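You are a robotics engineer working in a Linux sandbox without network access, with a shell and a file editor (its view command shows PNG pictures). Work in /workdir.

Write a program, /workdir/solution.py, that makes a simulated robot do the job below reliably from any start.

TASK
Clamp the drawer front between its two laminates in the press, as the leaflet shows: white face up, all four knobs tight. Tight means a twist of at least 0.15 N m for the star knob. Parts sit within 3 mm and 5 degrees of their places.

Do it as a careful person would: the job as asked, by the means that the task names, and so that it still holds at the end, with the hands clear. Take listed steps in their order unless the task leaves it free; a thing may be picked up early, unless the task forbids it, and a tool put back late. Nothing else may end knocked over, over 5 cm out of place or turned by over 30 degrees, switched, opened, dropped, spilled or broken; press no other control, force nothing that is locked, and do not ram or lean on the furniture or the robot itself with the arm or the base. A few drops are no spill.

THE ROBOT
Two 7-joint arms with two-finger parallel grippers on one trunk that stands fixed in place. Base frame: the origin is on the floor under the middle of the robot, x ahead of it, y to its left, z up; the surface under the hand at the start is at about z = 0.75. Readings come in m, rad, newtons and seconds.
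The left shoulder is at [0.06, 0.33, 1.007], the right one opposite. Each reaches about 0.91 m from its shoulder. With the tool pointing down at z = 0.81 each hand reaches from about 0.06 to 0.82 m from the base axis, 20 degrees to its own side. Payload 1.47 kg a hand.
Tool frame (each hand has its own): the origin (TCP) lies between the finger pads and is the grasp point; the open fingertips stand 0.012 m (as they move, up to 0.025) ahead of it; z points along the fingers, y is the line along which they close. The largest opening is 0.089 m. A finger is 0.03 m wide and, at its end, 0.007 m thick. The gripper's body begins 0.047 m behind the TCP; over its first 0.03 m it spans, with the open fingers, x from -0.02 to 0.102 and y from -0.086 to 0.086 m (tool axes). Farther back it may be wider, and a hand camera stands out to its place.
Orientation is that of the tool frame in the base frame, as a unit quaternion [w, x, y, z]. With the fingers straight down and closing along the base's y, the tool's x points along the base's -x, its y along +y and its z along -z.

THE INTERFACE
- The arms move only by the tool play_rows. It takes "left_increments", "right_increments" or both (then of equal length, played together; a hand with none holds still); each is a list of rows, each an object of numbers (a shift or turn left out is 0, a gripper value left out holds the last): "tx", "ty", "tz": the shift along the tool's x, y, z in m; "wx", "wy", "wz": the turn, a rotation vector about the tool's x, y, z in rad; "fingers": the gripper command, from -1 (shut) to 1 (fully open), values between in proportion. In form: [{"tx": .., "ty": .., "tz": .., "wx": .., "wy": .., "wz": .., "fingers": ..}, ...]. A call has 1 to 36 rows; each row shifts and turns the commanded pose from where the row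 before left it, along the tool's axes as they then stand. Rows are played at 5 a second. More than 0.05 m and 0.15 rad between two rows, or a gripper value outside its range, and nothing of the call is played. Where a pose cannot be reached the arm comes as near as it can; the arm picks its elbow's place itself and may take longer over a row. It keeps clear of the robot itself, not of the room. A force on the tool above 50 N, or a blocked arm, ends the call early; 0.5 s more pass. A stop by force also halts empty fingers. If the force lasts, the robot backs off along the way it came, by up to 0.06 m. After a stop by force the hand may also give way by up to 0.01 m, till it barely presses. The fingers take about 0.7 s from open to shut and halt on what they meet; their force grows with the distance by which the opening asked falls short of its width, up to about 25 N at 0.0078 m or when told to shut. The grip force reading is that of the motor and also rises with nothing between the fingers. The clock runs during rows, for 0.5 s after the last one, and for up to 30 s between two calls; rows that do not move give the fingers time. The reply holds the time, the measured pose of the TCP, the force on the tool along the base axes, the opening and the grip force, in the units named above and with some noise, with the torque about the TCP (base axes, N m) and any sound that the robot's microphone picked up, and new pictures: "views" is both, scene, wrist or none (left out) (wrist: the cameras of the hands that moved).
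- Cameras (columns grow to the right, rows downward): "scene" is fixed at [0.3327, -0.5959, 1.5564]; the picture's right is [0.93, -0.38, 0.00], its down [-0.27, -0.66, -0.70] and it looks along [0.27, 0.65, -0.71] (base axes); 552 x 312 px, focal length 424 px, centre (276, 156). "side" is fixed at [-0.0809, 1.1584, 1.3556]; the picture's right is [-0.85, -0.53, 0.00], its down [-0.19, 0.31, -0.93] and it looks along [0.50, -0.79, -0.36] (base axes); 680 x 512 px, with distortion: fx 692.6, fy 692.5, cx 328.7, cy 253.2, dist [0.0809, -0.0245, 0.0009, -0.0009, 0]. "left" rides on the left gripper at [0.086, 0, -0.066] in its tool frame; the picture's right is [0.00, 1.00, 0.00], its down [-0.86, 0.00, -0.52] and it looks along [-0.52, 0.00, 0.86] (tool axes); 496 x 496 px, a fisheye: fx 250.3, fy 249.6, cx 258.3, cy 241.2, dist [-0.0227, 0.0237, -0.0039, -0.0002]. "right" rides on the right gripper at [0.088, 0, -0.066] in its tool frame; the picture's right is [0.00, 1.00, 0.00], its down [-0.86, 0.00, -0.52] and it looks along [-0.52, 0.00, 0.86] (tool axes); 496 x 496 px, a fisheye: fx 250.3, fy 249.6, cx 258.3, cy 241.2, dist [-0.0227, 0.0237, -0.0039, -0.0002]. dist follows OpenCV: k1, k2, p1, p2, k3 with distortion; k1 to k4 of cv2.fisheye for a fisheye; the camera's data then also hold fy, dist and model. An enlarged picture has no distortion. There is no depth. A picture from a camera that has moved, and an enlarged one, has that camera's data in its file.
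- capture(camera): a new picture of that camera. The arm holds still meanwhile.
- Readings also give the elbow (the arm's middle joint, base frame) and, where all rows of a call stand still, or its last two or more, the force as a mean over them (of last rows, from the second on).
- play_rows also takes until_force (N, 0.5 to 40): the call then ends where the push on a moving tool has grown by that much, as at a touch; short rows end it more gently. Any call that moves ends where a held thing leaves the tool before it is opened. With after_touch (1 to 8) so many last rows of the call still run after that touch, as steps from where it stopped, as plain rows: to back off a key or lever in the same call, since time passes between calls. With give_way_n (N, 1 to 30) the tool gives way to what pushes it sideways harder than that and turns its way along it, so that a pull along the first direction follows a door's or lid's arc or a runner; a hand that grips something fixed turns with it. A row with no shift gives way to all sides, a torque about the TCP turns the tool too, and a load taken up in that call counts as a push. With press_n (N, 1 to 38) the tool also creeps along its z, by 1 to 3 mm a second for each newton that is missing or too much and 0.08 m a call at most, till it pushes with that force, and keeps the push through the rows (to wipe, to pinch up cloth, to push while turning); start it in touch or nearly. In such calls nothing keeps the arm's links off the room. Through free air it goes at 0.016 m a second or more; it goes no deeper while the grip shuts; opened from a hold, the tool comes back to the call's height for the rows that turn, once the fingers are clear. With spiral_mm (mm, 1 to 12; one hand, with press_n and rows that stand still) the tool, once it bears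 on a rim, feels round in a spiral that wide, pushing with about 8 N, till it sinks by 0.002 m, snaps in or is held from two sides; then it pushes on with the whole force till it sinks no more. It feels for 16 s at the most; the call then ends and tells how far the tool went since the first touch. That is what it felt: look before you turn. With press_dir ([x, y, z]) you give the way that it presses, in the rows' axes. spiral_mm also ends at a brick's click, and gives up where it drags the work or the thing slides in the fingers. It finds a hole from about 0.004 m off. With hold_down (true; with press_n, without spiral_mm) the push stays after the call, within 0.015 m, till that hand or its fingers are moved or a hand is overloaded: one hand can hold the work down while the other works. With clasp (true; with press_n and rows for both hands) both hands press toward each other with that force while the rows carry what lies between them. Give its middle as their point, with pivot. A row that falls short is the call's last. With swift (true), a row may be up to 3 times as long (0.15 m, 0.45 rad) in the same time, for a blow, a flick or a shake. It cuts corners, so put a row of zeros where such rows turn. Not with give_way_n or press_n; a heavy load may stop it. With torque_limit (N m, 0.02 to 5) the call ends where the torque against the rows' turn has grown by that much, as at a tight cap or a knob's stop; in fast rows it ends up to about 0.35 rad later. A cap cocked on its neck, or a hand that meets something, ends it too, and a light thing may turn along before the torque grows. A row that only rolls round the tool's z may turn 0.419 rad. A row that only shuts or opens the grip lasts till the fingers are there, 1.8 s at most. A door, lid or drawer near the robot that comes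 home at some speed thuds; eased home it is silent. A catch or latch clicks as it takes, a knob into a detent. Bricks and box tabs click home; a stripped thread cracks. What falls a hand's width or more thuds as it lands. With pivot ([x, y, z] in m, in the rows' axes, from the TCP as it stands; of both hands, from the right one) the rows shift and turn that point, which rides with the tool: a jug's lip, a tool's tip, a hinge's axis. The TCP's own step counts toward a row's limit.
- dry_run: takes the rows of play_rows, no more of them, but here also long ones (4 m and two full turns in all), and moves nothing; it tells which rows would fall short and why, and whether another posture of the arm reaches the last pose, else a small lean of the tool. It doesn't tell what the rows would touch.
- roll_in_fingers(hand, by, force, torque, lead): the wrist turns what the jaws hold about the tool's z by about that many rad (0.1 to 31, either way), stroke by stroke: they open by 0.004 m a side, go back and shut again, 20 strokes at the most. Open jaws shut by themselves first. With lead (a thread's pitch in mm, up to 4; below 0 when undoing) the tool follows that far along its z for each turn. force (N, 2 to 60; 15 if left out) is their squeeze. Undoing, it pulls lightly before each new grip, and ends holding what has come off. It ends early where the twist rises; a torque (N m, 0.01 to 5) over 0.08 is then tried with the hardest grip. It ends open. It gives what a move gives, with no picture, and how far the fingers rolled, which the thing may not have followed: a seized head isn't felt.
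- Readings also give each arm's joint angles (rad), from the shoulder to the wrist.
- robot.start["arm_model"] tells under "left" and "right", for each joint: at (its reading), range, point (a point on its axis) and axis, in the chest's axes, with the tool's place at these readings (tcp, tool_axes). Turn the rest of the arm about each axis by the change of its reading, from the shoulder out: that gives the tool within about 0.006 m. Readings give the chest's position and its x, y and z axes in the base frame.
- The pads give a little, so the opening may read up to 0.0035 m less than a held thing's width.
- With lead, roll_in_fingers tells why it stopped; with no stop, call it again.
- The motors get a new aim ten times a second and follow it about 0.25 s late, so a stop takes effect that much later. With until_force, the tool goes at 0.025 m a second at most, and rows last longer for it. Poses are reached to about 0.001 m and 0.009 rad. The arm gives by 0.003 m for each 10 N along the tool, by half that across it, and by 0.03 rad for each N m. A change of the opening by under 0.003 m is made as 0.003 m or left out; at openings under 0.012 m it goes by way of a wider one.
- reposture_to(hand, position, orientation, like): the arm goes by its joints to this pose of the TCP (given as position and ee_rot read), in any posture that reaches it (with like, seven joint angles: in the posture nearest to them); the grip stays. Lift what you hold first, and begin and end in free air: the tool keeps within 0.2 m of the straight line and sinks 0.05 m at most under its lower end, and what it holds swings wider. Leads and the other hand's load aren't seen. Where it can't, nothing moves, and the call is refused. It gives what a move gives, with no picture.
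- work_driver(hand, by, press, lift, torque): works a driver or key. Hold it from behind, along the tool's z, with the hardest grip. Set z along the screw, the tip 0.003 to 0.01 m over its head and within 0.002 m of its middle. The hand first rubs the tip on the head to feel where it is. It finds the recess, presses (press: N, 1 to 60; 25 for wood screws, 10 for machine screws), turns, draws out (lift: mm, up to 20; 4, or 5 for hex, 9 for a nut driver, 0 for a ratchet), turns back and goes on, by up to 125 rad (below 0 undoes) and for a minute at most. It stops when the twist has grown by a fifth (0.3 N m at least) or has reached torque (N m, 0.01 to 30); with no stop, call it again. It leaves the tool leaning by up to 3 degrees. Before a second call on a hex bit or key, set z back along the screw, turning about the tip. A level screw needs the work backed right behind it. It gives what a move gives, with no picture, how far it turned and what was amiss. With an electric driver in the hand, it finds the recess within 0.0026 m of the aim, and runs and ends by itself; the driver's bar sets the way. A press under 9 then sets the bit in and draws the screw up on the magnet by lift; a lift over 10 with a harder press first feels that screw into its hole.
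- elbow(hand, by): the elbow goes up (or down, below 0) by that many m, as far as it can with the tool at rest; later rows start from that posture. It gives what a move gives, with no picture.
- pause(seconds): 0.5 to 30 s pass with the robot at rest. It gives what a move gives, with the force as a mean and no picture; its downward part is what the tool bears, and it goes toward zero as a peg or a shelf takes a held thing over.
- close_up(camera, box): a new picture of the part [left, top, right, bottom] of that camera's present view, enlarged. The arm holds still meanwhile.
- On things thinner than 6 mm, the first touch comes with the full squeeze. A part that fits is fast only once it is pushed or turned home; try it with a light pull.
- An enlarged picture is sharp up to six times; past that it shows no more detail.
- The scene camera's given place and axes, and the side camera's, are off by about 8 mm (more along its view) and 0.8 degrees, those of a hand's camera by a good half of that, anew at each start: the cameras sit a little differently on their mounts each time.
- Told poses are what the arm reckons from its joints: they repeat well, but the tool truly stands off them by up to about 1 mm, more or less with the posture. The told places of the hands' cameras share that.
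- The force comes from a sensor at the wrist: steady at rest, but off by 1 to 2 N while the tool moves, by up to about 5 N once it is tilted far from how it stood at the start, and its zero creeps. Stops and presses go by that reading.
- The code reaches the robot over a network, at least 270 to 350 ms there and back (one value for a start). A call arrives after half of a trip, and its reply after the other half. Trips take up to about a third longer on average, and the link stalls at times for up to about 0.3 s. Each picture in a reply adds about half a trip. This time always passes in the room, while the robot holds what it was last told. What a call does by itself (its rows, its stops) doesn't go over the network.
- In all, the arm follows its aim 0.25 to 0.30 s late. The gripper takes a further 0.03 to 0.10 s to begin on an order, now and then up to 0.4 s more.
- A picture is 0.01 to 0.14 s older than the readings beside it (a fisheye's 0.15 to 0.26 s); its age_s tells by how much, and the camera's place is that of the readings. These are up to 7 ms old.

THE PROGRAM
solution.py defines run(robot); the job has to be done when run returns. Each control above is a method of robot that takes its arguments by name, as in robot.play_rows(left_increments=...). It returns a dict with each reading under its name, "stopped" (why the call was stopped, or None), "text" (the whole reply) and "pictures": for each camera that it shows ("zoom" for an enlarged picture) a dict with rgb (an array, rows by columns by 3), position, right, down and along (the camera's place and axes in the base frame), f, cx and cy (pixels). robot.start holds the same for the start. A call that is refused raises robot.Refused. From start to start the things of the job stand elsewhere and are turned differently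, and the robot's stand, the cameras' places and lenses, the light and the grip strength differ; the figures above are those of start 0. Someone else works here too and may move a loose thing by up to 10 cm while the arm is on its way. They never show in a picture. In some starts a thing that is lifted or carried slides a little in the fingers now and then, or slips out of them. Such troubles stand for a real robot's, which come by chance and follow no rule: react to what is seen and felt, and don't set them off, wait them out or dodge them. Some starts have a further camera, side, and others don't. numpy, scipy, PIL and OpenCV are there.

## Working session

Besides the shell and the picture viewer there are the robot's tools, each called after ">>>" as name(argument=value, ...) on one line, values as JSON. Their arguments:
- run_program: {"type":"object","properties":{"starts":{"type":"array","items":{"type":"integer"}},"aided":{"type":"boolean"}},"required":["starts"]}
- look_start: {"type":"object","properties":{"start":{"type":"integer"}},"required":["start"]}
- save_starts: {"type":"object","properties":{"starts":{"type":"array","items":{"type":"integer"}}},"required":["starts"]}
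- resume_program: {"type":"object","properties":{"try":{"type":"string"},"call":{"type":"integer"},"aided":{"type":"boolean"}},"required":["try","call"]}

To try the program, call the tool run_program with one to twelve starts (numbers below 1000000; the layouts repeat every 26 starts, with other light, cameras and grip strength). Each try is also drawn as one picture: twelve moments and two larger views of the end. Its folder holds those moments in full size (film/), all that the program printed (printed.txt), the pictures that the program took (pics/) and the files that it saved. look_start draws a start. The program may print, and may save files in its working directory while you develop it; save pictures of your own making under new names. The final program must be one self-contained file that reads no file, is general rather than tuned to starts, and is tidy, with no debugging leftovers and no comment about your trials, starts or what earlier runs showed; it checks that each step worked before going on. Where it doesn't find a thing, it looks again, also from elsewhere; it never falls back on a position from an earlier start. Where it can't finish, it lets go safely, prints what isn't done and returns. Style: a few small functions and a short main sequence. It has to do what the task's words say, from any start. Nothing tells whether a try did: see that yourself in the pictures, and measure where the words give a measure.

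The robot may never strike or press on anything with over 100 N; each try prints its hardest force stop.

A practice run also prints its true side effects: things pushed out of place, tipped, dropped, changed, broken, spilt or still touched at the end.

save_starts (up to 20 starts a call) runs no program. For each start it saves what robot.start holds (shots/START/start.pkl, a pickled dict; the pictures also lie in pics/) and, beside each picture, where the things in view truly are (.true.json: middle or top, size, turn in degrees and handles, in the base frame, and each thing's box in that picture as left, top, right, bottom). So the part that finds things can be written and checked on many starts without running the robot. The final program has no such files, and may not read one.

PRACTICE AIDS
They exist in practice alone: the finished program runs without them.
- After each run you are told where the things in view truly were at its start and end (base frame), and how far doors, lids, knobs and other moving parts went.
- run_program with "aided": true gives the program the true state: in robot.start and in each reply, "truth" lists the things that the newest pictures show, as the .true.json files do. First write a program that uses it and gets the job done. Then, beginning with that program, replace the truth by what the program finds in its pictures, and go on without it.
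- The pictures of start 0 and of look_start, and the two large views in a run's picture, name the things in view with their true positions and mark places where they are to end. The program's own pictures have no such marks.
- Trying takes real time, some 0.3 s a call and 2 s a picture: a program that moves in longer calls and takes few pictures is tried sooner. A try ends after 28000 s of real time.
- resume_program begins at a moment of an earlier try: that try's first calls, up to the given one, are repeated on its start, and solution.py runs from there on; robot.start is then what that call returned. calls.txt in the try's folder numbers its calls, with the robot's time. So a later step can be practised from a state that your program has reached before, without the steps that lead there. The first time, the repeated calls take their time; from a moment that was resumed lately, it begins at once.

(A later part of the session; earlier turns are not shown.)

```bash
cd /workdir && for s in 2 10 13; do echo "=== $s"; grep -n -B8 -A3 '!!.*\(force\|blocked\)' runs/032_start$s/log.txt | cut -c1-420 | head -70; done
```

```text
=== 2
286-   search hunt t1581 v177 knob [0.739 0.111 0.807] ['0.69(0.7386 0.1096 0.7927 y-154.0 p0.3 r-178.7)TRUE d[1, -1, 3] yaw 26.0 tilt 180']
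287-   fit verified v178 knob 0.78 [-0.3 -0.2  0.9 -0.5  1.1 -0.3] (0.7389 0.1096 0.7918 y-153.8 p-0.8 r-179.3) TRUE d[1, -1, 2] yaw 26.0 tilt 180
288-PLAN t1624 knob [0.048 0.045 0.102] left (0.7389 0.1096 0.7918 y-153.8 p-0.8 r-179.3) tool (0.7353 0.1125 0.7961 y-37.4 p-17.2 r178.9) direct False True [ 0.    -0.     0.016]
289-   !! t1651 left (0.6973 0.1420 0.9633 y131.2 p-7.3 r179.5) 0.0508 {'left hand out of reach, approached as far as the arm can': 'row 2 (row 2: the arm is stretched; short by 0.0 m and 0.07 rad)'} None
290-   fit look_again v181 knob 0.61 [-0.5  0.2  0.  -0.  -0.  -0.1] (0.7393 0.1099 0.7918 y-153.7 p-0.8 r-179.3) TRUE d[1, 0, 2] yaw 26.0 tilt 180
291-   settle [ 0.1 -0.2  0.1 -0.1 -0.   0.1] swing -0.34 spare 0.068 [-0.033, 0.836, 0.436, 1.384, -0.274, 0.716, -0.246]
292-   lower pick left -0.3 xy [-0.6  0. ] [-0.6, 0.1, 0.3] 0.0508 
293-   !! t1668 left (0.7355 0.1139 0.8844 y-37.1 p0.7 r179.4) 0.038 {'left hand out of reach, approached as far as the arm can': 'row 4 (row 4: the arm is stretched; short by 0.012 m and 0.052 rad)'} None
294:   !! t1671 left (0.4796 -0.0026 0.8575 y-42.3 p25.3 r178.5) 0.038 {'heard': 'thud', 'stops so far': '1, the hardest at 70 N'} stopped in row 9 (left hand): the force on the tool passed its limit at 70 N (the readings are from after the stop); the commanded pose is now the measured one
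295-PRINT Trying again: the left arm was stopped: stopped in row 9 (left hand): the force on the tool passed its limit at 70 N (the readings are from after the stop); the commanded pose is now the measured one.
296-   !! t1677 left (0.4256 0.1512 0.8241 y58.6 p31.3 r179.9) 0.038 {'heard': 'thud', 'stops so far': '1, the hardest at 70 N'} None
297-   !! t1678 left (0.4256 0.1518 0.8147 y58.6 p31.3 r179.9) 0.038 {'stops so far': '1, the hardest at 70 N'} None
298-   !! t1680 left (0.4251 0.1517 0.8149 y58.8 p31.7 r-179.9) 0.038 {'stops so far': '1, the hardest at 70 N'} None
299-   settle [-0.   0.2  0.3  0.1 -0.1 -0. ] swing 1.48 spare 0.276 [0.108, 0.194, 0.112, 2.32, 0.639, 0.932, 0.78]
300:   !! t1682 left (0.4257 0.1515 0.8028 y58.8 p31.7 r-179.9) 0.038 {'stops so far': '1, the hardest at 70 N'} stopped in row 6 (left hand): the force on the tool changed by as much as was asked; the commanded pose now lies on the row's line, as far along as the tool got
301-   lower set_down left 20.6 xy [ 0.7 -0.5] [-0.4, -0.1, 0.9] 0.038 stopped in row 6 (left hand): the force on the tool changed 
302-   !! t1683 left (0.4257 0.1515 0.8028 y58.8 p31.7 r-179.9) 0.0488 {'stops so far': '1, the hardest at 70 N'} None
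303-   !! t1685 left (0.4252 0.1518 0.8579 y58.7 p31.5 r179.7) 0.0488 {'stops so far': '1, the hardest at 70 N'} None
=== 10
232-   in_hand v143 knob 0.82 [-0.1 -0.4  0.3  0.  -0.2  0.1] TRUE d[-1, -1, 0] yaw -150.0 tilt 1
233-   fit sight_press v144 stud 0.69 [-0.8 -0.4  0.   0.  -0.  -0. ] (0.6416 0.2587 0.7680 y-0.0 p-0.0 r0.0) 
234-   settle [ 0.4  0.  -0.3  0.2  0.1 -0. ] swing 0.12 spare 0.106 [-0.147, 0.457, 0.33, 1.611, -0.164, 1.103, 0.225]
235-   lower seat_by_feel left 2.9 xy [-0.2 -0. ] [0.3, -0.2, 1.2] 0.038 stopped in row 5 (left hand): the force on the tool changed 
236-   fit confirm v145 knob 0.86 [-0.7 -0.8  0.3  0.1 -0.1 -0.2] (0.6413 0.2588 0.8703 y-30.2 p-0.1 r0.1) TRUE d[-1, -1, 0] yaw -150.0 tilt 0
237-FITTED 13 knob t1349
238-PLAN t1349 knob [ 0.048 -0.045  0.102] left (0.3825 0.1721 0.7733 y-129.6 p-0.8 r-179.5) tool (0.3871 0.1624 0.7794 y-65.3 p31.5 r179.4) direct False True [ 0.   -0.    0.02]
239-   !! t1368 left (0.6421 0.2590 0.9574 y-0.2 p23.7 r179.3) 0.0488 {'left hand out of reach, approached as far as the arm can': 'row 5 (row 5: the arm is stretched; short by 0.0 m and 0.105 rad)'} None
240:   !! t1371 left (0.5228 0.2092 0.9069 y-31.3 p26.8 r-179.4) 0.0488 {'stops so far': '1, the hardest at 82 N'} stopped in row 7 (left hand): the force on the tool passed its limit at 82 N (the readings are from after the stop); the commanded pose is now the measured one
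241-PRINT Trying again: the left arm was stopped: stopped in row 7 (left hand): the force on the tool passed its limit at 82 N (the readings are from after the stop); the commanded pose is now the measured one.
242-PLAN t1371 knob [ 0.048 -0.045  0.102] left (0.3825 0.1721 0.7733 y-129.6 p-0.8 r-179.5) tool (0.3844 0.1616 0.7794 y-80.2 p31.5 r179.7) direct False True [ 0.   -0.    0.02]
243-   !! t1391 left (0.3854 0.1616 0.8347 y-80.0 p31.2 r179.4) 0.0488 {'stops so far': '1, the hardest at 82 N'} None
--
248-   settle [-0.3  0.1  0.2  0.2 -0.   0.2] swing -0.92 spare 0.250 [-0.044, 0.309, 0.749, 2.231, -0.576, 1.223, -0.321]
249-   !! t1400 left (0.3842 0.1611 0.7791 y-79.9 p31.7 r179.8) 0.052 {'stops so far': '1, the hardest at 82 N'} None
250-   lower pick left -0.2 xy [-0.3 -0.4] [0.3, -0.1, 1.3] 0.052 
251-   !! t1402 left (0.3842 0.1611 0.7792 y-79.9 p31.7 r179.8) 0.0372 {'stops so far': '1, the hardest at 82 N'} None
252-   !! t1412 left (0.4100 0.0721 0.8211 y51.7 p-48.7 r179.6) 0.0372 {'stops so far': '1, the hardest at 82 N'} None
253-   !! t1413 left (0.4099 0.0733 0.8132 y51.2 p-48.5 r-179.6) 0.0372 {'stops so far': '1, the hardest at 82 N'} None
254-   !! t1415 left (0.4098 0.0723 0.8134 y52.2 p-48.6 r179.7) 0.0372 {'stops so far': '1, the hardest at 82 N'} None
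255-   settle [-0.1  0.1 -0.1  0.2 -0.1 -0.4] swing 1.53 spare 0.247 [0.469, 0.431, 0.562, 2.155, -1.058, 1.309, 2.615]
256:   !! t1418 left (0.4106 0.0722 0.7832 y51.5 p-49.1 r179.9) 0.0372 {'stops so far': '1, the hardest at 82 N'} stopped in row 11 (left hand): the force on the tool changed by as much as was asked; the commanded pose now lies on the row's line, as far along as the tool got
257-   lower set_down left 2.8 xy [ 0.8 -0.3] [0.1, -0.9, 1.0] 0.0372 stopped in row 11 (left hand): the force on the tool changed
258-   !! t1420 left (0.4106 0.0721 0.7835 y51.5 p-49.1 r179.9) 0.0492 {'stops so far': '1, the hardest at 82 N'} None
259-   !! t1422 left (0.4108 0.0728 0.8389 y51.5 p-49.1 r179.9) 0.0492 {'stops so far': '1, the hardest at 82 N'} None
=== 13
225-   lower seat_by_feel left 3.0 xy [-0.2 -0.1] [0.1, -0.1, 0.2] 0.0369 stopped in row 5 (left hand): the force on the tool changed 
226-   fit confirm v123 knob 0.80 [-0.2  0.4  0.1 -0.1  0.1  0. ] (0.6424 0.1599 0.8701 y90.0 p0.1 r-0.1) TRUE d[-1, 0, 0] yaw -30.0 tilt 0
227-FITTED 13 knob t1076
228-PLAN t1076 knob [ 0.048 -0.045  0.102] left (0.7506 0.1153 0.7914 y-133.0 p-0.0 r-179.2) tool (0.7450 0.1170 0.7995 y-15.8 p-17.2 r179.6) direct False True [0.   0.   0.02]
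229-   fit look_again v124 knob 0.69 [ 0.2  0.2  0.   0.  -0.  -0.2] (0.7502 0.1153 0.7913 y-132.9 p-0.0 r-179.2) TRUE d[-1, 0, 1] yaw -13.0 tilt 180
230-   settle [ 0.   0.4  0.5  0.2  0.  -0.1] swing 0.03 spare 0.067 [0.244, 0.791, 0.079, 1.379, -0.096, 0.674, 0.087]
231-   lower pick left 0.2 xy [-0.8  0.1] [-0.2, -0.2, -0.1] 0.0489 
232-   !! t1094 left (0.7439 0.1178 0.9170 y-15.9 p-2.4 r179.4) 0.0381 {'left hand out of reach, approached as far as the arm can': 'row 5 (row 5: the arm is stretched; short by 0.021 m and 0.105 rad)'} None
233:   !! t1096 left (0.4664 -0.0078 0.8613 y-39.9 p28.8 r-176.1) 0.0369 {'stops so far': '1, the hardest at 59 N'} stopped in row 9 (left hand): the force on the tool passed its limit at 59 N (the readings are from after the stop); the commanded pose is now the measured one
234-PRINT Trying again: the left arm was stopped: stopped in row 9 (left hand): the force on the tool passed its limit at 59 N (the readings are from after the stop); the commanded pose is now the measured one.
235-   !! t1102 left (0.4249 0.2340 0.8265 y69.5 p31.5 r179.4) 0.0369 {'stops so far': '1, the hardest at 59 N'} None
236-   !! t1104 left (0.4233 0.2355 0.8190 y69.7 p31.8 r179.9) 0.0369 {'stops so far': '1, the hardest at 59 N'} None
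237-   !! t1105 left (0.4239 0.2346 0.8184 y69.9 p31.5 r-179.8) 0.0369 {'stops so far': '1, the hardest at 59 N'} None
238-   !! t1107 left (0.4238 0.2346 0.8184 y69.9 p31.5 r-179.8) 0.0369 {'stops so far': '1, the hardest at 59 N'} None
239-   settle [-0.1  0.4  0.2  0.1  0.1 -0.2] swing 1.47 spare 0.303 [0.117, 0.105, -0.112, 2.419, 0.663, 0.944, 0.737]
240:   !! t1109 left (0.4236 0.2352 0.8048 y69.4 p31.2 r179.9) 0.0369 {'stops so far': '1, the hardest at 59 N'} stopped in row 7 (left hand): the force on the tool changed by as much as was asked; the commanded pose now lies on the row's line, as far along as the tool got
241-   lower set_down left 19.2 xy [0.1 0.2] [0.1, 0.3, 0.6] 0.0369 stopped in row 7 (left hand): the force on the tool changed 
242-   !! t1110 left (0.4236 0.2352 0.8048 y69.2 p31.5 r179.7) 0.0492 {'stops so far': '1, the hardest at 59 N'} None
243-   !! t1112 left (0.4229 0.2351 0.8600 y69.2 p31.4 r179.6) 0.0492 {'stops so far': '1, the hardest at 59 N'} None
--
251-   search hunt t1134 v128 knob [0.42  0.225 0.771] ['0.56(0.4292 0.2417 0.7870 y164.6 p70.8 r-84.5)TRUE d[-1, 0, 0] yaw 160.0 tilt 90', '0.44(0.3596 0.1293 0.8713 y32.1 p-0.9 r-0.1)TRUE d[0, 0, 1] yaw -88.0 tilt 0']
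252-   !! t1168 left (0.4348 0.1975 0.9617 y-72.8 p-0.2 r180.0) 0.0888 {'stops so far': '1, the hardest at 59 N'} None
253-   !! t1172 left (0.4530 0.2520 0.9620 y36.7 p-0.3 r-180.0) 0.0888 {'stops so far': '1, the hardest at 59 N'} None
254-   !! t1177 left (0.4014 0.2563 0.9626 y133.9 p0.2 r179.9) 0.0888 {'stops so far': '1, the hardest at 59 N'} None
255-   fit verified v129 knob 0.60 [-0.7  0.2 -0.3 -0.7  1.1 -3. ] (0.4296 0.2419 0.7876 y161.0 p67.9 r-88.6) TRUE d[0, 1, 1] yaw 160.0 tilt 90
256-PLAN t1177 knob [ 0.048 -0.045  0.102] left (0.4296 0.2419 0.7876 y161.0 p67.9 r-88.6) tool (0.4229 0.2237 0.8014 y-110.3 p31.5 r180.0) direct False True [-0.     0.     0.016]
257-   !! t1193 left (0.4014 0.2563 0.9626 y133.9 p0.2 r179.9) 0.0507 {'stops so far': '1, the hardest at 59 N'} None
258-   !! t1201 left (0.4227 0.2245 0.9002 y-110.6 p31.4 r179.5) 0.0507 {'stops so far': '1, the hardest at 59 N'} None
259:   !! t1202 left (0.4238 0.2227 0.8850 y-110.9 p30.6 r179.5) 0.0507 {'stops so far': '2, the hardest at 82 N'} stopped in row 2 (left hand): the force on the tool passed its limit at 82 N (the readings are from after the stop); the commanded pose is now the measured one
260-PRINT Trying again: the left arm was stopped: stopped in row 2 (left hand): the force on the tool passed its limit at 82 N (the readings are from after the stop); the commanded pose is now the measured one.
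261-PLAN t1202 knob [ 0.048 -0.045  0.102] left (0.4296 0.2419 0.7876 y161.0 p67.9 r-88.6) tool (0.4196 0.2149 0.7956 y-110.3 p31.5 r180.0) direct False True [-0.011 -0.     0.016]
262-   !! t1219 left (0.4202 0.2157 0.8500 y-109.9 p32.2 r-180.0) 0.0507 {'stops so far': '2, the hardest at 82 N'} None
--
278-   !! t1303 right (0.3797 -0.5002 1.0382 y-17.0 p0.2 r-179.7) 0.0327 {'stops so far': '2, the hardest at 82 N'} None
279-   !! t1306 right (0.3386 0.0964 1.0298 y69.2 p0.0 r-179.8) 0.0327 {'stops so far': '2, the hardest at 82 N'} None
280-   unfold right (np.float64(0.9950259018721672), np.float64(0.2149913107780974)) [0.499, 0.12, 0.524, 1.733, -0.058, 1.306, -0.173]
281-   !! t1310 right (0.4208 0.2272 0.8566 y69.6 p-34.1 r179.6) 0.0327 {'stops so far': '2, the hardest at 82 N'} None
282-   !! t1312 right (0.4204 0.2274 0.8567 y69.7 p-34.2 r179.6) 0.0507 {'stops so far': '2, the hardest at 82 N'} None
283-   fit look_again v140 knob 0.68 [ 0.1 -0.3 -0.5 -0.1 -0.   0. ] (0.4281 0.2457 0.7878 y163.1 p68.2 r-86.0) TRUE d[0, 0, 1] yaw 160.0 tilt 90
284-   !! t1314 right (0.4209 0.2268 0.8368 y69.5 p-34.6 r-179.9) 0.0507 {'stops so far': '2, the hardest at 82 N'} None
285-   settle [ 0.1 -0.1 -0.5  0.1  0.3 -0.1] swing 0.22 spare 0.175 [0.665, 0.579, 0.333, 1.955, -0.024, 0.052, -0.297]
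286:   !! t1316 right (0.4217 0.2274 0.8258 y69.5 p-34.4 r180.0) 0.0507 {'stops so far': '2, the hardest at 82 N'} stopped in row 7 (right hand): the force on the tool changed by as much as was asked; the commanded pose now lies on the row's line, as far along as the tool got
287-   lower pick left 24.5 xy [0.7 0.5] [-0.5, -0.9, 2.5] 0.0507 stopped in row 7 (right hand): the force on the tool changed
288-PRINT Trying again: the fingers met something on their way to the knob.
289-   !! t1318 right (0.4214 0.2274 0.8259 y69.5 p-34.4 r180.0) 0.0477 {'stops so far': '2, the hardest at 82 N'} None
--
302-PLAN t1387 knob [ 0.048 -0.045  0.102] left (0.4283 0.2451 0.7878 y161.2 p68.4 r-87.8) tool (0.4227 0.2304 0.8033 y-110.9 p17.2 r-180.0) direct False True [ 0.    -0.     0.016]
303-   !! t1402 left (0.4004 0.2606 0.9619 y134.9 p-0.1 r-180.0) 0.0507 {'stops so far': '2, the hardest at 82 N'} None
304-   !! t1410 left (0.4233 0.2314 0.8579 y-111.1 p17.4 r179.7) 0.0507 {'stops so far': '2, the hardest at 82 N'} None
305-   !! t1411 left (0.4234 0.2310 0.8583 y-111.0 p17.3 r179.9) 0.0507 {'stops so far': '2, the hardest at 82 N'} None
306-   fit look_again v148 knob 0.66 [ 0.1 -0.2 -0.1  0.1  0.1  0. ] (0.4281 0.2452 0.7878 y161.0 p68.4 r-87.9) TRUE d[0, 0, 1] yaw 160.0 tilt 90
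307-   !! t1413 left (0.4217 0.2302 0.8381 y-111.0 p17.3 r179.9) 0.0507 {'stops so far': '2, the hardest at 82 N'} None
308-   !! t1415 left (0.4228 0.2304 0.8387 y-110.9 p16.9 r-179.8) 0.0507 {'stops so far': '2, the hardest at 82 N'} None
309-   settle [-0.1 -0.3 -0.4  0.2  0.3 -0.1] swing -1.67 spare 0.332 [1.37, -0.131, -0.976, 2.536, -0.593, 0.778, -1.089]
310:   !! t1417 left (0.4226 0.2303 0.8257 y-111.0 p16.7 r-179.7) 0.0507 {'stops so far': '2, the hardest at 82 N'} stopped in row 7 (left hand): the force on the tool changed by as much as was asked; the commanded pose now lies on the row's line, as far along as the tool got
311-   lower pick left 22.4 xy [ 0.1 -0.2] [-0.1, 0.5, 1.6] 0.0507 stopped in row 7 (left hand): the force on the tool changed 
312-PRINT Trying again: the fingers met something on their way to the knob.
313-   !! t1418 left (0.4225 0.2299 0.8259 y-111.2 p16.9 r-179.8) 0.048 {'stops so far': '2, the hardest at 82 N'} None
```

```bash
cd /workdir && grep -h -o "{'[^:]*':" runs/0[23]*/log.txt | sort | uniq -c; grep -h -o "(row [0-9]*: [^;]*;" runs/0[23]*/log.txt | sed 's/row [0-9]*//' | sort | uniq -c; for s in 0 1 3 4 5 6 9 11 14; do echo "=== $s"; grep -n 'out of reach' runs/032_start$s/log.txt | cut -c1-300 | head -12; done
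```

```text
      2 {'2.24 times; it has an f, cx and cy of its own':
      2 {'5.42 times; it has an f, cx and cy of its own':
     46 {'heard':
     62 {'left hand out of reach, approached as far as the arm can':
     96 {'right hand out of reach, approached as far as the arm can':
    194 {'stops so far':
     44 {'the left tool went since the first touch':
     13 {'the right tool went since the first touch':
     26 (: joint 1 at its end (1 is at the shoulder);
      2 (: joint 3, 5 at its end (1 is at the shoulder);
      1 (: joint 5, 6 at its end (1 is at the shoulder);
      1 (: joint 5, 6, 7 at its end (1 is at the shoulder);
      8 (: joint 6 at its end (1 is at the shoulder);
     22 (: joint 6, 7 at its end (1 is at the shoulder);
     87 (: the arm is stretched;
     11 (: the arm would meet the other arm;
=== 0
88:   !! t399 right (0.6281 0.0760 0.9870 y18.8 p-3.2 r179.9) 0.0332 {'right hand out of reach, approached as far as the arm can': 'row 3 (row 3: the arm is stretched; short by 0.0 m and 0.052 rad)'} None
100:   !! t522 left (0.7012 -0.0667 0.8418 y29.6 p-9.3 r176.0) 0.022 {'left hand out of reach, approached as far as the arm can': 'row 4 (row 4: the arm is stretched; short by 0.001 m and 0.087 rad)'} None
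120:   !! t610 left (0.6325 -0.1140 0.9456 y2.6 p-7.5 r179.9) 0.0332 {'left hand out of reach, approached as far as the arm can': 'row 5 (row 5: the arm is stretched; short by 0.0 m and 0.087 rad)'} None
189:   !! t1210 left (0.7158 0.3158 0.9616 y146.2 p-9.4 r179.7) 0.0888 {'left hand out of reach, approached as far as the arm can': 'row 2 (row 2: the arm is stretched; short by 0.0 m and 0.087 rad)'} None
198:   !! t1390 left (0.7168 0.3480 0.9621 y148.7 p-9.0 r179.9) 0.0888 {'left hand out of reach, approached as far as the arm can': 'row 2 (row 2: the arm is stretched; short by 0.001 m and 0.087 rad)'} None
=== 1
89:   !! t470 right (0.5073 0.0806 0.9180 y13.2 p23.1 r177.6) 0.0179 {'right hand out of reach, approached as far as the arm can': 'row 7 (row 7: the arm is stretched; short by 0.005 m and 0.052 rad)'} None
90:   !! t471 right (0.5032 0.0821 0.9150 y16.6 p23.2 r177.5) 0.0179 {'right hand out of reach, approached as far as the arm can': 'row 1 (row 1: the arm is stretched; short by 0.005 m and 0.07 rad)'} None
91:   !! t472 right (0.4996 0.0832 0.9121 y20.5 p23.4 r177.6) 0.0179 {'right hand out of reach, approached as far as the arm can': 'row 1 (row 1: the arm is stretched; short by 0.005 m and 0.07 rad)'} None
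92:   !! t473 right (0.4967 0.0845 0.9094 y23.7 p23.6 r177.5) 0.0179 {'right hand out of reach, approached as far as the arm can': 'row 1 (row 1: the arm is stretched; short by 0.005 m and 0.07 rad)'} None
93:   !! t474 right (0.4933 0.0869 0.9046 y27.7 p23.8 r177.6) 0.0179 {'right hand out of reach, approached as far as the arm can': 'row 1 (row 1: the arm is stretched; short by 0.005 m and 0.07 rad)'} None
94:   !! t476 right (0.4872 0.0903 0.8985 y34.5 p24.3 r177.7) 0.0179 {'right hand out of reach, approached as far as the arm can': 'row 2 (row 2: the arm is stretched; short by 0.009 m and 0.122 rad)'} None
=== 3
=== 4
165:   !! t1143 left (0.6967 0.1338 0.9622 y130.4 p-6.6 r-180.0) 0.0888 {'left hand out of reach, approached as far as the arm can': 'row 2 (row 2: the arm is stretched; short by 0.001 m and 0.122 rad)'} None
=== 5
88:   !! t399 right (0.5955 0.1600 0.9852 y-0.4 p-11.8 r-179.7) 0.0331 {'right hand out of reach, approached as far as the arm can': 'row 2 (row 2: the arm is stretched; short by 0.0 m and 0.087 rad)'} None
224:   !! t1042 left (0.7372 0.1114 0.9451 y30.1 p-4.2 r179.8) 0.0 {'left hand out of reach, approached as far as the arm can': 'row 5 (row 5: the arm is stretched; short by 0.001 m and 0.07 rad)'} None
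238:   !! t1246 left (0.7011 0.1326 0.9616 y130.2 p-5.7 r179.7) 0.0 {'left hand out of reach, approached as far as the arm can': 'row 2 (row 2: the arm is stretched; short by 0.0 m and 0.105 rad)'} None
242:   !! t1261 left (0.7339 0.0900 0.9444 y29.9 p-5.6 r179.8) 0.0 {'left hand out of reach, approached as far as the arm can': 'row 5 (row 5: the arm is stretched; short by 0.002 m and 0.105 rad)'} None
246:   !! t1297 left (0.6940 0.1099 0.9609 y128.3 p-5.5 r179.9) 0.0888 {'left hand out of reach, approached as far as the arm can': 'row 2 (row 2: the arm is stretched; short by 0.001 m and 0.122 rad)'} None
250:   !! t1364 left (0.6767 0.1165 0.9621 y128.2 p-10.1 r179.8) 0.0508 {'left hand out of reach, approached as far as the arm can': 'row 2 (row 2: the arm is stretched; short by 0.0 m and 0.052 rad)'} None
255:   !! t1386 left (0.7342 0.0752 0.9436 y-90.2 p-14.7 r179.9) 0.048 {'left hand out of reach, approached as far as the arm can': 'row 6 (row 6: the arm is stretched; short by 0.001 m and 0.105 rad)'} None
259:   !! t1420 left (0.6777 0.1161 0.9618 y128.4 p-9.6 r179.9) 0.0888 {'left hand out of reach, approached as far as the arm can': 'row 2 (row 2: the arm is stretched; short by 0.0 m and 0.087 rad)'} None
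263:   !! t1487 left (0.6770 0.1172 0.9611 y128.5 p-10.3 r179.8) 0.0508 {'left hand out of reach, approached as far as the arm can': 'row 2 (row 2: the arm is stretched; short by 0.001 m and 0.052 rad)'} None
267:   !! t1510 left (0.7331 0.0882 0.8738 y-83.7 p-1.5 r179.5) 0.0368 {'left hand out of reach, approached as far as the arm can': 'row 7 (row 7: the arm is stretched; short by 0.002 m and 0.07 rad)'} None
=== 6
92:   !! t460 right (0.5957 0.1585 0.9439 y-0.2 p-7.7 r-179.9) 0.0332 {'right hand out of reach, approached as far as the arm can': 'row 3 (row 3: the arm is stretched; short by 0.001 m and 0.105 rad)'} None
=== 9
113:   !! t594 right (0.5350 0.1807 0.9878 y29.8 p-3.0 r-179.9) 0.0331 {'right hand out of reach, approached as far as the arm can': 'row 3 (row 3: the arm is stretched; short by 0.001 m and 0.052 rad)'} None
155:   !! t1050 left (0.6392 0.2035 0.9553 y100.9 p0.3 r-155.9) 0.0351 {'left hand out of reach, approached as far as the arm can': 'row 9 (row 9: the arm is stretched; short by 0.004 m and 0.087 rad)'} None
156:   !! t1051 left (0.6389 0.2029 0.9536 y98.7 p0.2 r-156.1) 0.0351 {'left hand out of reach, approached as far as the arm can': 'row 1 (row 1: the arm is stretched; short by 0.007 m and 0.105 rad)'} None
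158:   !! t1052 left (0.6386 0.2026 0.9486 y95.2 p0.1 r-156.1) 0.0351 {'left hand out of reach, approached as far as the arm can': 'row 1 (row 1: the arm is stretched; short by 0.006 m and 0.07 rad)'} None
159:   !! t1053 left (0.6386 0.2019 0.9428 y91.5 p0.1 r-156.3) 0.0351 {'left hand out of reach, approached as far as the arm can': 'row 1 (row 1: the arm is stretched; short by 0.006 m and 0.07 rad)'} None
160:   !! t1054 left (0.6380 0.2017 0.9375 y87.5 p0.1 r-156.1) 0.0351 {'left hand out of reach, approached as far as the arm can': 'row 1 (row 1: the arm is stretched; short by 0.006 m and 0.07 rad)'} None
161:   !! t1056 left (0.6405 0.1993 0.9270 y79.7 p-0.2 r-156.4) 0.0351 {'left hand out of reach, approached as far as the arm can': 'row 2 (row 2: the arm is stretched; short by 0.012 m and 0.14 rad)'} None
=== 11
176:   !! t863 right (0.5462 0.2587 0.9450 y44.9 p-14.3 r-179.9) 0.0328 {'right hand out of reach, approached as far as the arm can': 'row 3 (row 3: the arm is stretched; short by 0.002 m and 0.052 rad)'} None
222:   !! t1057 right (0.6396 0.1660 0.9446 y45.3 p-14.1 r-179.8) 0.0328 {'right hand out of reach, approached as far as the arm can': 'row 4 (row 4: the arm is stretched; short by 0.001 m and 0.105 rad)'} None
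=== 14
```

```bash
cd /workdir && grep -n 'PLAN\|INJECT\|SLIDE\|SETDOWN\|PRINT\|FITTED\|!!' runs/032_start0/log.txt | cut -c1-260 | head -60; echo; grep -n 'PLAN\|INJECT\|SLIDE\|SETDOWN\|PRINT\|FITTED\|!!' runs/032_start5/log.txt | cut -c1-260 | tail -42
```

```text
29:PLAN t205 brown laminate [0.    0.    0.032] left (0.6062 0.2759 0.7780 y-0.0 p0.0 r0.0) tool (0.6062 0.2759 0.7968 y-0.0 p0.0 r180.0) direct True True [0.    0.    0.018]
39:FITTED 1 brown laminate t242
40:PLAN t242 drawer front [0.     0.     0.0335] left (0.6061 0.3614 0.7780 y-0.0 p0.0 r0.0) tool (0.6061 0.3614 0.8028 y-0.0 p0.0 r180.0) direct True True [0.    0.    0.017]
49:FITTED 2 drawer front t271
50:PLAN t271 white laminate [0.     0.     0.0485] left (0.6061 0.4474 0.7780 y0.0 p0.0 r0.0) tool (0.6061 0.4474 0.7968 y0.0 p0.0 r180.0) direct True True [0.    0.    0.018]
54:INJECT white laminate row 2 [0.007 0.249 0.052] -> [[0.008, 0.331, 0.011, -1.0, 0]]
55:   !! t287 left (0.6035 0.3639 0.8197 y-22.8 p-0.0 r-179.6) 0.0467 {} injected drop
56:PRINT Trying again: the left arm was stopped: injected drop.
60:PLAN t310 white laminate [0.     0.     0.0485] left (0.6047 0.4461 0.7780 y178.5 p0.0 r0.0) tool (0.6117 0.4459 0.7968 y-1.5 p0.0 r180.0) direct True True [-0.007  0.     0.018]
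69:FITTED 3 white laminate t339
70:PLAN t339 red block [0.   0.   0.05] left (0.6060 -0.0463 0.7780 y-0.2 p0.0 r0.0) tool (0.6060 -0.0463 0.8038 y-0.2 p0.0 r180.0) direct True True [0.    0.    0.017]
79:FITTED 4 red block t367
80:PLAN t367 bar [0.    0.045 0.068] right (0.7414 -0.2294 0.7680 y88.1 p0.0 r0.0) tool (0.7414 -0.2303 0.8008 y88.1 p-21.8 r180.0) direct True True [-0.008  0.     0.022]
85:INJECT bar row 11 [ 0.032 -0.039  0.165] -> [[0.034, -0.23, 0.009, -178.0, 0], [0.103, -0.19, 0.019, -154.0, 17]]
86:   !! t394 right (0.6280 0.0762 0.9328 y18.7 p-21.6 r-179.9) 0.0132 {} injected drop
87:PRINT Trying again: the right arm was stopped: injected drop.
88:   !! t399 right (0.6281 0.0760 0.9870 y18.8 p-3.2 r179.9) 0.0332 {'right hand out of reach, approached as far as the arm can': 'row 3 (row 3: the arm is stretched; short by 0.0 m and 0.052 rad)'} None
95:PLAN t495 bar [0.    0.045 0.068] left (0.6995 -0.0786 0.7789 y26.1 p7.1 r-15.4) tool (0.7017 -0.0681 0.8086 y29.2 p-4.0 r164.6) direct True True [-0.007  0.     0.021]
100:   !! t522 left (0.7012 -0.0667 0.8418 y29.6 p-9.3 r176.0) 0.022 {'left hand out of reach, approached as far as the arm can': 'row 4 (row 4: the arm is stretched; short by 0.001 m and 0.087 rad)'} None
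105:   !! t550 left (0.6002 0.1609 0.9086 y-0.2 p-12.6 r-180.0) 0.022 {'the left tool went since the first touch': [0.0004, 0.0009, -0.0001]} None
108:   !! t569 left (0.6013 0.1614 0.9077 y-0.5 p-13.3 r179.2) 0.022 {'the left tool went since the first touch': [0.0005, 0.0008, -0.0001]} None
111:   !! t588 left (0.6026 0.1575 0.9020 y-0.1 p-14.1 r179.0) 0.022 {'the left tool went since the first touch': [-0.001, -0.003, 0.0]} None
113:PRINT Trying again: the bar isn't in the hand as it was taken.
116:SETDOWN t602 (0.4211 -0.0178 0.8594 y-90.3 p-12.3 r-179.8)
117:PLAN t602 bar [0.    0.045 0.068] left (0.6307 -0.1155 0.7680 y2.7 p0.0 r0.0) tool (0.6336 -0.1154 0.7995 y2.7 p-11.5 r180.0) direct True True [-0.007  0.     0.021]
119:PRINT Trying again: the bar isn't where it was seen.
120:   !! t610 left (0.6325 -0.1140 0.9456 y2.6 p-7.5 r179.9) 0.0332 {'left hand out of reach, approached as far as the arm can': 'row 5 (row 5: the arm is stretched; short by 0.0 m and 0.087 rad)'} None
124:PLAN t633 bar [0.    0.045 0.068] left (0.5841 -0.0309 0.7680 y-1.2 p0.0 r0.0) tool (0.5841 -0.0309 0.8020 y-1.2 p0.0 r180.0) direct True True [-0.    -0.     0.025]
133:   !! t678 left (0.5966 0.1602 0.9116 y-0.5 p-0.9 r179.5) 0.022 {'the left tool went since the first touch': [0.0002, 0.0001, -0.0003]} None
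136:   !! t692 left (0.5994 0.1709 0.9038 y-0.7 p-0.9 r179.4) 0.022 {'the left tool went since the first touch': [0.0034, 0.0089, 0.0001]} None
139:   !! t704 left (0.5959 0.1776 0.8648 y-2.0 p3.1 r179.3) 0.022 {'the left tool went since the first touch': [-0.0029, 0.0064, -0.0393]} stopped in row 5 (left hand): it sank and bears again, or is held from two sides; the commanded pose is now the measured
142:PRINT Trying again: the bar isn't seen in its seat.
189:   !! t1210 left (0.7158 0.3158 0.9616 y146.2 p-9.4 r179.7) 0.0888 {'left hand out of reach, approached as far as the arm can': 'row 2 (row 2: the arm is stretched; short by 0.0 m and 0.087 rad)'} None
198:   !! t1390 left (0.7168 0.3480 0.9621 y148.7 p-9.0 r179.9) 0.0888 {'left hand out of reach, approached as far as the arm can': 'row 2 (row 2: the arm is stretched; short by 0.001 m and 0.087 rad)'} None
200:PRINT UNFINISHED development time cap 4
201:PRINT real 4645

148:FITTED 8 spacer t688
149:PLAN t688 spacer [0.048 0.045 0.086] right (0.6821 -0.1975 0.7680 y-0.1 p0.0 r0.0) tool (0.6812 -0.1977 0.7983 y14.9 p-21.8 r180.0) direct True True [-0.009  0.     0.024]
158:FITTED 9 spacer t720
159:PLAN t720 spacer [ 0.048 -0.045  0.086] right (0.5793 -0.1806 0.7680 y0.2 p0.0 r0.0) tool (0.5820 -0.1798 0.7970 y15.2 p-11.5 r180.0) direct True True [-0.008  0.     0.023]
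163:   !! t737 right (0.5979 -0.1167 0.8269 y19.0 p-11.2 r180.0) 0.0133 {} stopped in row 5 (right hand): the held thing left the tool; the commanded pose is now the measured one
164:PRINT Trying again: the right arm was stopped: stopped in row 5 (right hand): the held thing left the tool; the commanded pose is now the measured one.
168:PLAN t760 spacer [ 0.048 -0.045  0.086] left (0.5817 -0.1781 0.7680 y0.2 p0.0 r0.0) tool (0.5837 -0.1801 0.7970 y-44.8 p-11.5 r180.0) direct True True [-0.008  0.     0.023]
178:FITTED 10 spacer t801
179:PLAN t801 knob [-0.048  0.045  0.102] left (0.7054 0.0777 0.7680 y19.1 p0.0 r0.0) tool (0.6988 0.0754 0.8001 y-160.9 p0.0 r-180.0) direct True True [-0.007  0.     0.021]
183:INJECT knob row 6 [ 0.058 -0.013  0.146] -> [[0.13, 0.105, 0.011, -90.0, 0], [0.13, 0.035, 0.011, -90.0, 0], [0.109, -0.009, 0.019, -178.0, 90], [0.13, -0.105, 0.011, -90.0, 0]]
184:   !! t823 left (0.6534 0.1020 0.9142 y-115.2 p0.2 r-179.9) 0.0289 {} injected drop
185:PRINT Trying again: the left arm was stopped: injected drop.
190:PLAN t904 knob [-0.048  0.045  0.102] left (0.7252 0.0097 0.7680 y30.1 p0.0 r0.0) tool (0.7278 0.0082 0.8026 y-29.9 p-11.5 r180.0) direct True True [-0.008  0.     0.022]
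194:INJECT knob row 13 [-0.044  0.045  0.174] -> [[0.13, 0.105, 0.011, -90.0, 0], [0.13, 0.035, 0.011, -90.0, 0], [0.109, -0.009, 0.019, -178.0, 90], [-0.048, 0.045, 0.113, -75.0, 0]]
195:   !! t927 left (0.5509 0.1596 0.9418 y-15.1 p-11.4 r-180.0) 0.0289 {} injected drop
196:PRINT Trying again: the left arm was stopped: injected drop.
199:FITTED 11 knob t948
200:PLAN t948 knob [-0.048 -0.045  0.102] left (0.7251 0.1496 0.7680 y29.8 p0.0 r0.0) tool (0.7216 0.1557 0.8001 y-60.2 p0.0 r180.0) direct True True [0.007 0.    0.021]
209:FITTED 12 knob t980
210:PLAN t980 knob [0.048 0.045 0.102] left (0.7254 0.2199 0.7680 y30.0 p0.0 r0.0) tool (0.7254 0.2199 0.8001 y-75.0 p0.0 r-180.0) direct True True [0.    0.    0.021]
219:FITTED 13 knob t1004
220:NO PLAN knob ['(0.7036 0.1173 0.7881 y-173.7 p79.0 r-84.8)']
223:SLIDE True t1040 (0.7036 0.1173 0.7881 y-173.7 p79.0 r-84.8) (0.7136 0.1103 0.8348 y30.0 p-17.2 r180.0) [0.7284 0.1068 0.7835]
224:   !! t1042 left (0.7372 0.1114 0.9451 y30.1 p-4.2 r179.8) 0.0 {'left hand out of reach, approached as far as the arm can': 'row 5 (row 5: the arm is stretched; short by 0.001 m and 0.07 rad)'} None
229:NO PLAN knob ['(0.7131 0.1158 0.7870 y-171.3 p75.2 r-86.3)']
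232:SLIDE True t1153 (0.7131 0.1158 0.7870 y-171.3 p75.2 r-86.3) (0.7134 0.1151 0.8300 y-60.0 p0.0 r180.0) [0.69   0.1028 0.7935]
237:NO PLAN knob ['(0.7218 0.1163 0.7873 y-1.7 p71.4 r82.7)']
238:   !! t1246 left (0.7011 0.1326 0.9616 y130.2 p-5.7 r179.7) 0.0 {'left hand out of reach, approached as far as the arm can': 'row 2 (row 2: the arm is stretched; short by 0.0 m and 0.105 rad)'} None
241:SLIDE True t1259 (0.7218 0.1163 0.7873 y-1.7 p71.4 r82.7) (0.7228 0.1091 0.8335 y30.0 p-17.2 r180.0) [0.7365 0.0851 0.7925]
242:   !! t1261 left (0.7339 0.0900 0.9444 y29.9 p-5.6 r179.8) 0.0 {'left hand out of reach, approached as far as the arm can': 'row 5 (row 5: the arm is stretched; short by 0.002 m and 0.105 rad)'} None
246:   !! t1297 left (0.6940 0.1099 0.9609 y128.3 p-5.5 r179.9) 0.0888 {'left hand out of reach, approached as far as the arm can': 'row 2 (row 2: the arm is stretched; short by 0.001 m and 0.122 rad)'} None
249:PLAN t1358 knob [ 0.048 -0.045  0.102] left (0.7355 0.0748 0.7916 y-130.6 p-0.8 r-179.3) tool (0.7355 0.0745 0.8001 y-90.1 p-34.4 r-180.0) direct False True [-0.011 -0.     0.016]
250:   !! t1364 left (0.6767 0.1165 0.9621 y128.2 p-10.1 r179.8) 0.0508 {'left hand out of reach, approached as far as the arm can': 'row 2 (row 2: the arm is stretched; short by 0.0 m and 0.052 rad)'} None
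254:PRINT Trying again: the fingers met something on their way to the knob.
255:   !! t1386 left (0.7342 0.0752 0.9436 y-90.2 p-14.7 r179.9) 0.048 {'left hand out of reach, approached as far as the arm can': 'row 6 (row 6: the arm is stretched; short by 0.001 m and 0.105 rad)'} None
259:   !! t1420 left (0.6777 0.1161 0.9618 y128.4 p-9.6 r179.9) 0.0888 {'left hand out of reach, approached as far as the arm can': 'row 2 (row 2: the arm is stretched; short by 0.0 m and 0.087 rad)'} None
262:PLAN t1481 knob [ 0.048 -0.045  0.102] left (0.7357 0.0750 0.7917 y-130.6 p-1.0 r-179.7) tool (0.7346 0.0861 0.7972 y-83.5 p-34.4 r179.3) direct False True [ 0.   -0.    0.02]
263:   !! t1487 left (0.6770 0.1172 0.9611 y128.5 p-10.3 r179.8) 0.0508 {'left hand out of reach, approached as far as the arm can': 'row 2 (row 2: the arm is stretched; short by 0.001 m and 0.052 rad)'} None
267:   !! t1510 left (0.7331 0.0882 0.8738 y-83.7 p-1.5 r179.5) 0.0368 {'left hand out of reach, approached as far as the arm can': 'row 7 (row 7: the arm is stretched; short by 0.002 m and 0.07 rad)'} None
270:SETDOWN t1522 (0.4256 -0.0238 0.8741 y-44.2 p31.8 r179.6)
275:PRINT UNFINISHED development time cap 13
276:PRINT real 4816
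```

```bash
cd /workdir && grep -c 'at its end' runs/0[23]*/log.txt | grep -v ':0'; grep -c 'other arm' runs/0[23]*/log.txt | grep -v ':0'; grep -c 'stretched' runs/02[5-9]*/log.txt | grep -v ':0'; grep -h 'other arm' runs/0[23]*/log.txt | cut -c1-250 | head -4; cat dev/p2.py dev/q4.py; ls runs/032_start1; cat runs/032_start1/printed.txt | tail -5
```

```text
runs/027_start84/log.txt:2
runs/027_start86/log.txt:22
runs/029_start11/log.txt:26
runs/029_start13/log.txt:2
runs/029_start4/log.txt:8
runs/029_start13/log.txt:11
runs/029_start11/log.txt:11
runs/029_start4/log.txt:2
   !! t6321 right (0.3756 0.1793 0.8505 y52.9 p0.1 r128.8) 0.0495 {'right hand out of reach, approached as far as the arm can': 'row 1 (row 1: the arm would meet the other arm; short by 0.013 m and 0.0 rad)'} None
   !! t6460 right (0.3752 0.1784 0.8447 y53.1 p0.2 r128.5) 0.0492 {'right hand out of reach, approached as far as the arm can': 'row 1 (row 1: the arm would meet the other arm; short by 0.018 m and 0.0 rad)'} None
   !! t6733 right (0.3756 0.1790 0.8418 y52.6 p-0.0 r128.4) 0.0489 {'right hand out of reach, approached as far as the arm can': 'row 1 (row 1: the arm would meet the other arm; short by 0.022 m and 0.0 rad)'} None
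   !! t6875 right (0.3755 0.1789 0.8476 y53.0 p-0.1 r128.4) 0.0492 {'right hand out of reach, approached as far as the arm can': 'row 1 (row 1: the arm would meet the other arm; short by 0.015 m and 0.0 rad)'} None
from p1 import *
import time
for s in map(int,sys.argv[1:]):
    b=mkbench(s); line=[]; t0=time.time()
    for part,seat in STEPS:
        for k in range(4):
            p=choose(b,b.at_hand(part),seat)
            if p is None: line.append('FAIL '+part.name); break
            arm,thing,grasp,direct=p.arm,p.thing,p.grasp,p.direct
            tool=thing.pose@grasp; w=width_of(part,grasp)+GAP
            lean=np.degrees(np.arccos(min(1,-tool[2,2]))); rm=b.around(but=thing).room(tool,w)
            b.loose.remove(thing); sh=moved(inv(tool),thing.middle())[0]
            d='%s%s%s'%(thing.part.name[:3] if thing.pose[2,2]>0.9 else 'EDGE',arm.side[0].upper(),'/%d'%lean if lean>1 else '')+('(%.1f)'%(rm*1e3) if rm<0.005 else '')+('s%d'%(sh*1e3) if abs(sh)>0.0105 else '')
            if direct:
                m,turn=b.around().best_spin(arm,Thing(part,b.press@seat),grasp); rm=b.around().room(b.press@seat@turn@grasp,w)
                line.append(d+('[%.1f]'%(rm*1e3) if rm<0.005 else '')); b.fitted.append(Thing(part,seat)); break
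            t=way_to_leave(b.around(),arm,part,grasp,free_spots(b,thing))[1]; P=t@inv(grasp); up=np.degrees(np.arccos(min(1,abs(P[2,2]))))
            line.append(d+'>'+('%d'%up if up>1 else '')); b.loose.append(Thing(part,P if up<1 else frame(*P[:2,3],TABLE)))
    print(s,' '.join(line),'%.0fs'%(time.time()-t0),flush=True)
from p1 import *
import time
b=mkbench(int(sys.argv[1]))
for part,seat in STEPS:
    p=choose(b,b.at_hand(part),seat); arm=p.arm; b.loose.remove(p.thing)
    arm.tool=p.thing.pose@p.grasp; arm.load=Thing(part,inv(p.grasp)); arm.opening=part.width; arm.reply={arm.side+'_joint angles':[0,.5,0,2,0,1,0]}
    got=[]; arm.move=lambda *g:got.extend(g)
    s=seat@b.around().best_spin(arm,Thing(part,b.press@seat),p.grasp)[1]; t0=time.time()
    arm.carry(raised(b.press@s@p.grasp,STUD_TOP+(0.028 if part.round else 0.018)-seat[2,3]),b.around())
    print(part.name,len(arm.rows_through(got,0.045)),'%.1fs'%(time.time()-t0),' '.join('%d,%d:%d'%tuple((inv(b.press)@g@arm.load.pose)[:3,3]*1e3) for g in got))
    b.fitted.append(Thing(part,seat))
calls.txt
end.pkl
film
film.png
log.txt
pics
printed.txt
s0.pkl
s1.pkl
s2.pkl
s3.pkl
s4.pkl
s5.pkl
s6.pkl
s7.pkl
s8.pkl
s9.pkl
solution.py
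v001.pkl
v002.pkl
v003.pkl
v004.pkl
v005.pkl
v006.pkl
v007.pkl
v008.pkl
v009.pkl
v010.pkl
v011.pkl
v012.pkl
v013.pkl
v014.pkl
v015.pkl
v016.pkl
v017.pkl
v018.pkl
v019.pkl
v020.pkl
v021.pkl
v022.pkl
v023.pkl
v024.pkl
v025.pkl
v026.pkl
v027.pkl
v028.pkl
v029.pkl
v030.pkl
v031.pkl
v032.pkl
v033.pkl
v034.pkl
v035.pkl
v036.pkl
v037.pkl
v038.pkl
v039.pkl
v040.pkl
v041.pkl
v042.pkl
v043.pkl
v044.pkl
v045.pkl
v046.pkl
v047.pkl
v048.pkl
v049.pkl
v050.pkl
v051.pkl
v052.pkl
v053.pkl
v054.pkl
v055.pkl
v056.pkl
v057.pkl
v058.pkl
v059.pkl
v060.pkl
v061.pkl
v062.pkl
v063.pkl
v064.pkl
v065.pkl
v066.pkl
v067.pkl
v068.pkl
v069.pkl
v070.pkl
v071.pkl
v072.pkl
v073.pkl
v074.pkl
v075.pkl
v076.pkl
v077.pkl
v078.pkl
v079.pkl
v080.pkl
v081.pkl
v082.pkl
v083.pkl
v084.pkl
v085.pkl
v086.pkl
v087.pkl
v088.pkl
v089.pkl
v090.pkl
v091.pkl
v092.pkl
v093.pkl
v094.pkl
v095.pkl
v096.pkl
v097.pkl
v098.pkl
v099.pkl
v100.pkl
v101.pkl
v102.pkl
v103.pkl
Trying again: the right arm was stopped: injected drop.
Trying again: the right arm was stopped: injected drop.
Trying again: the right arm was stopped: injected drop.
UNFINISHED no spacer can be taken 9
real 1815
```

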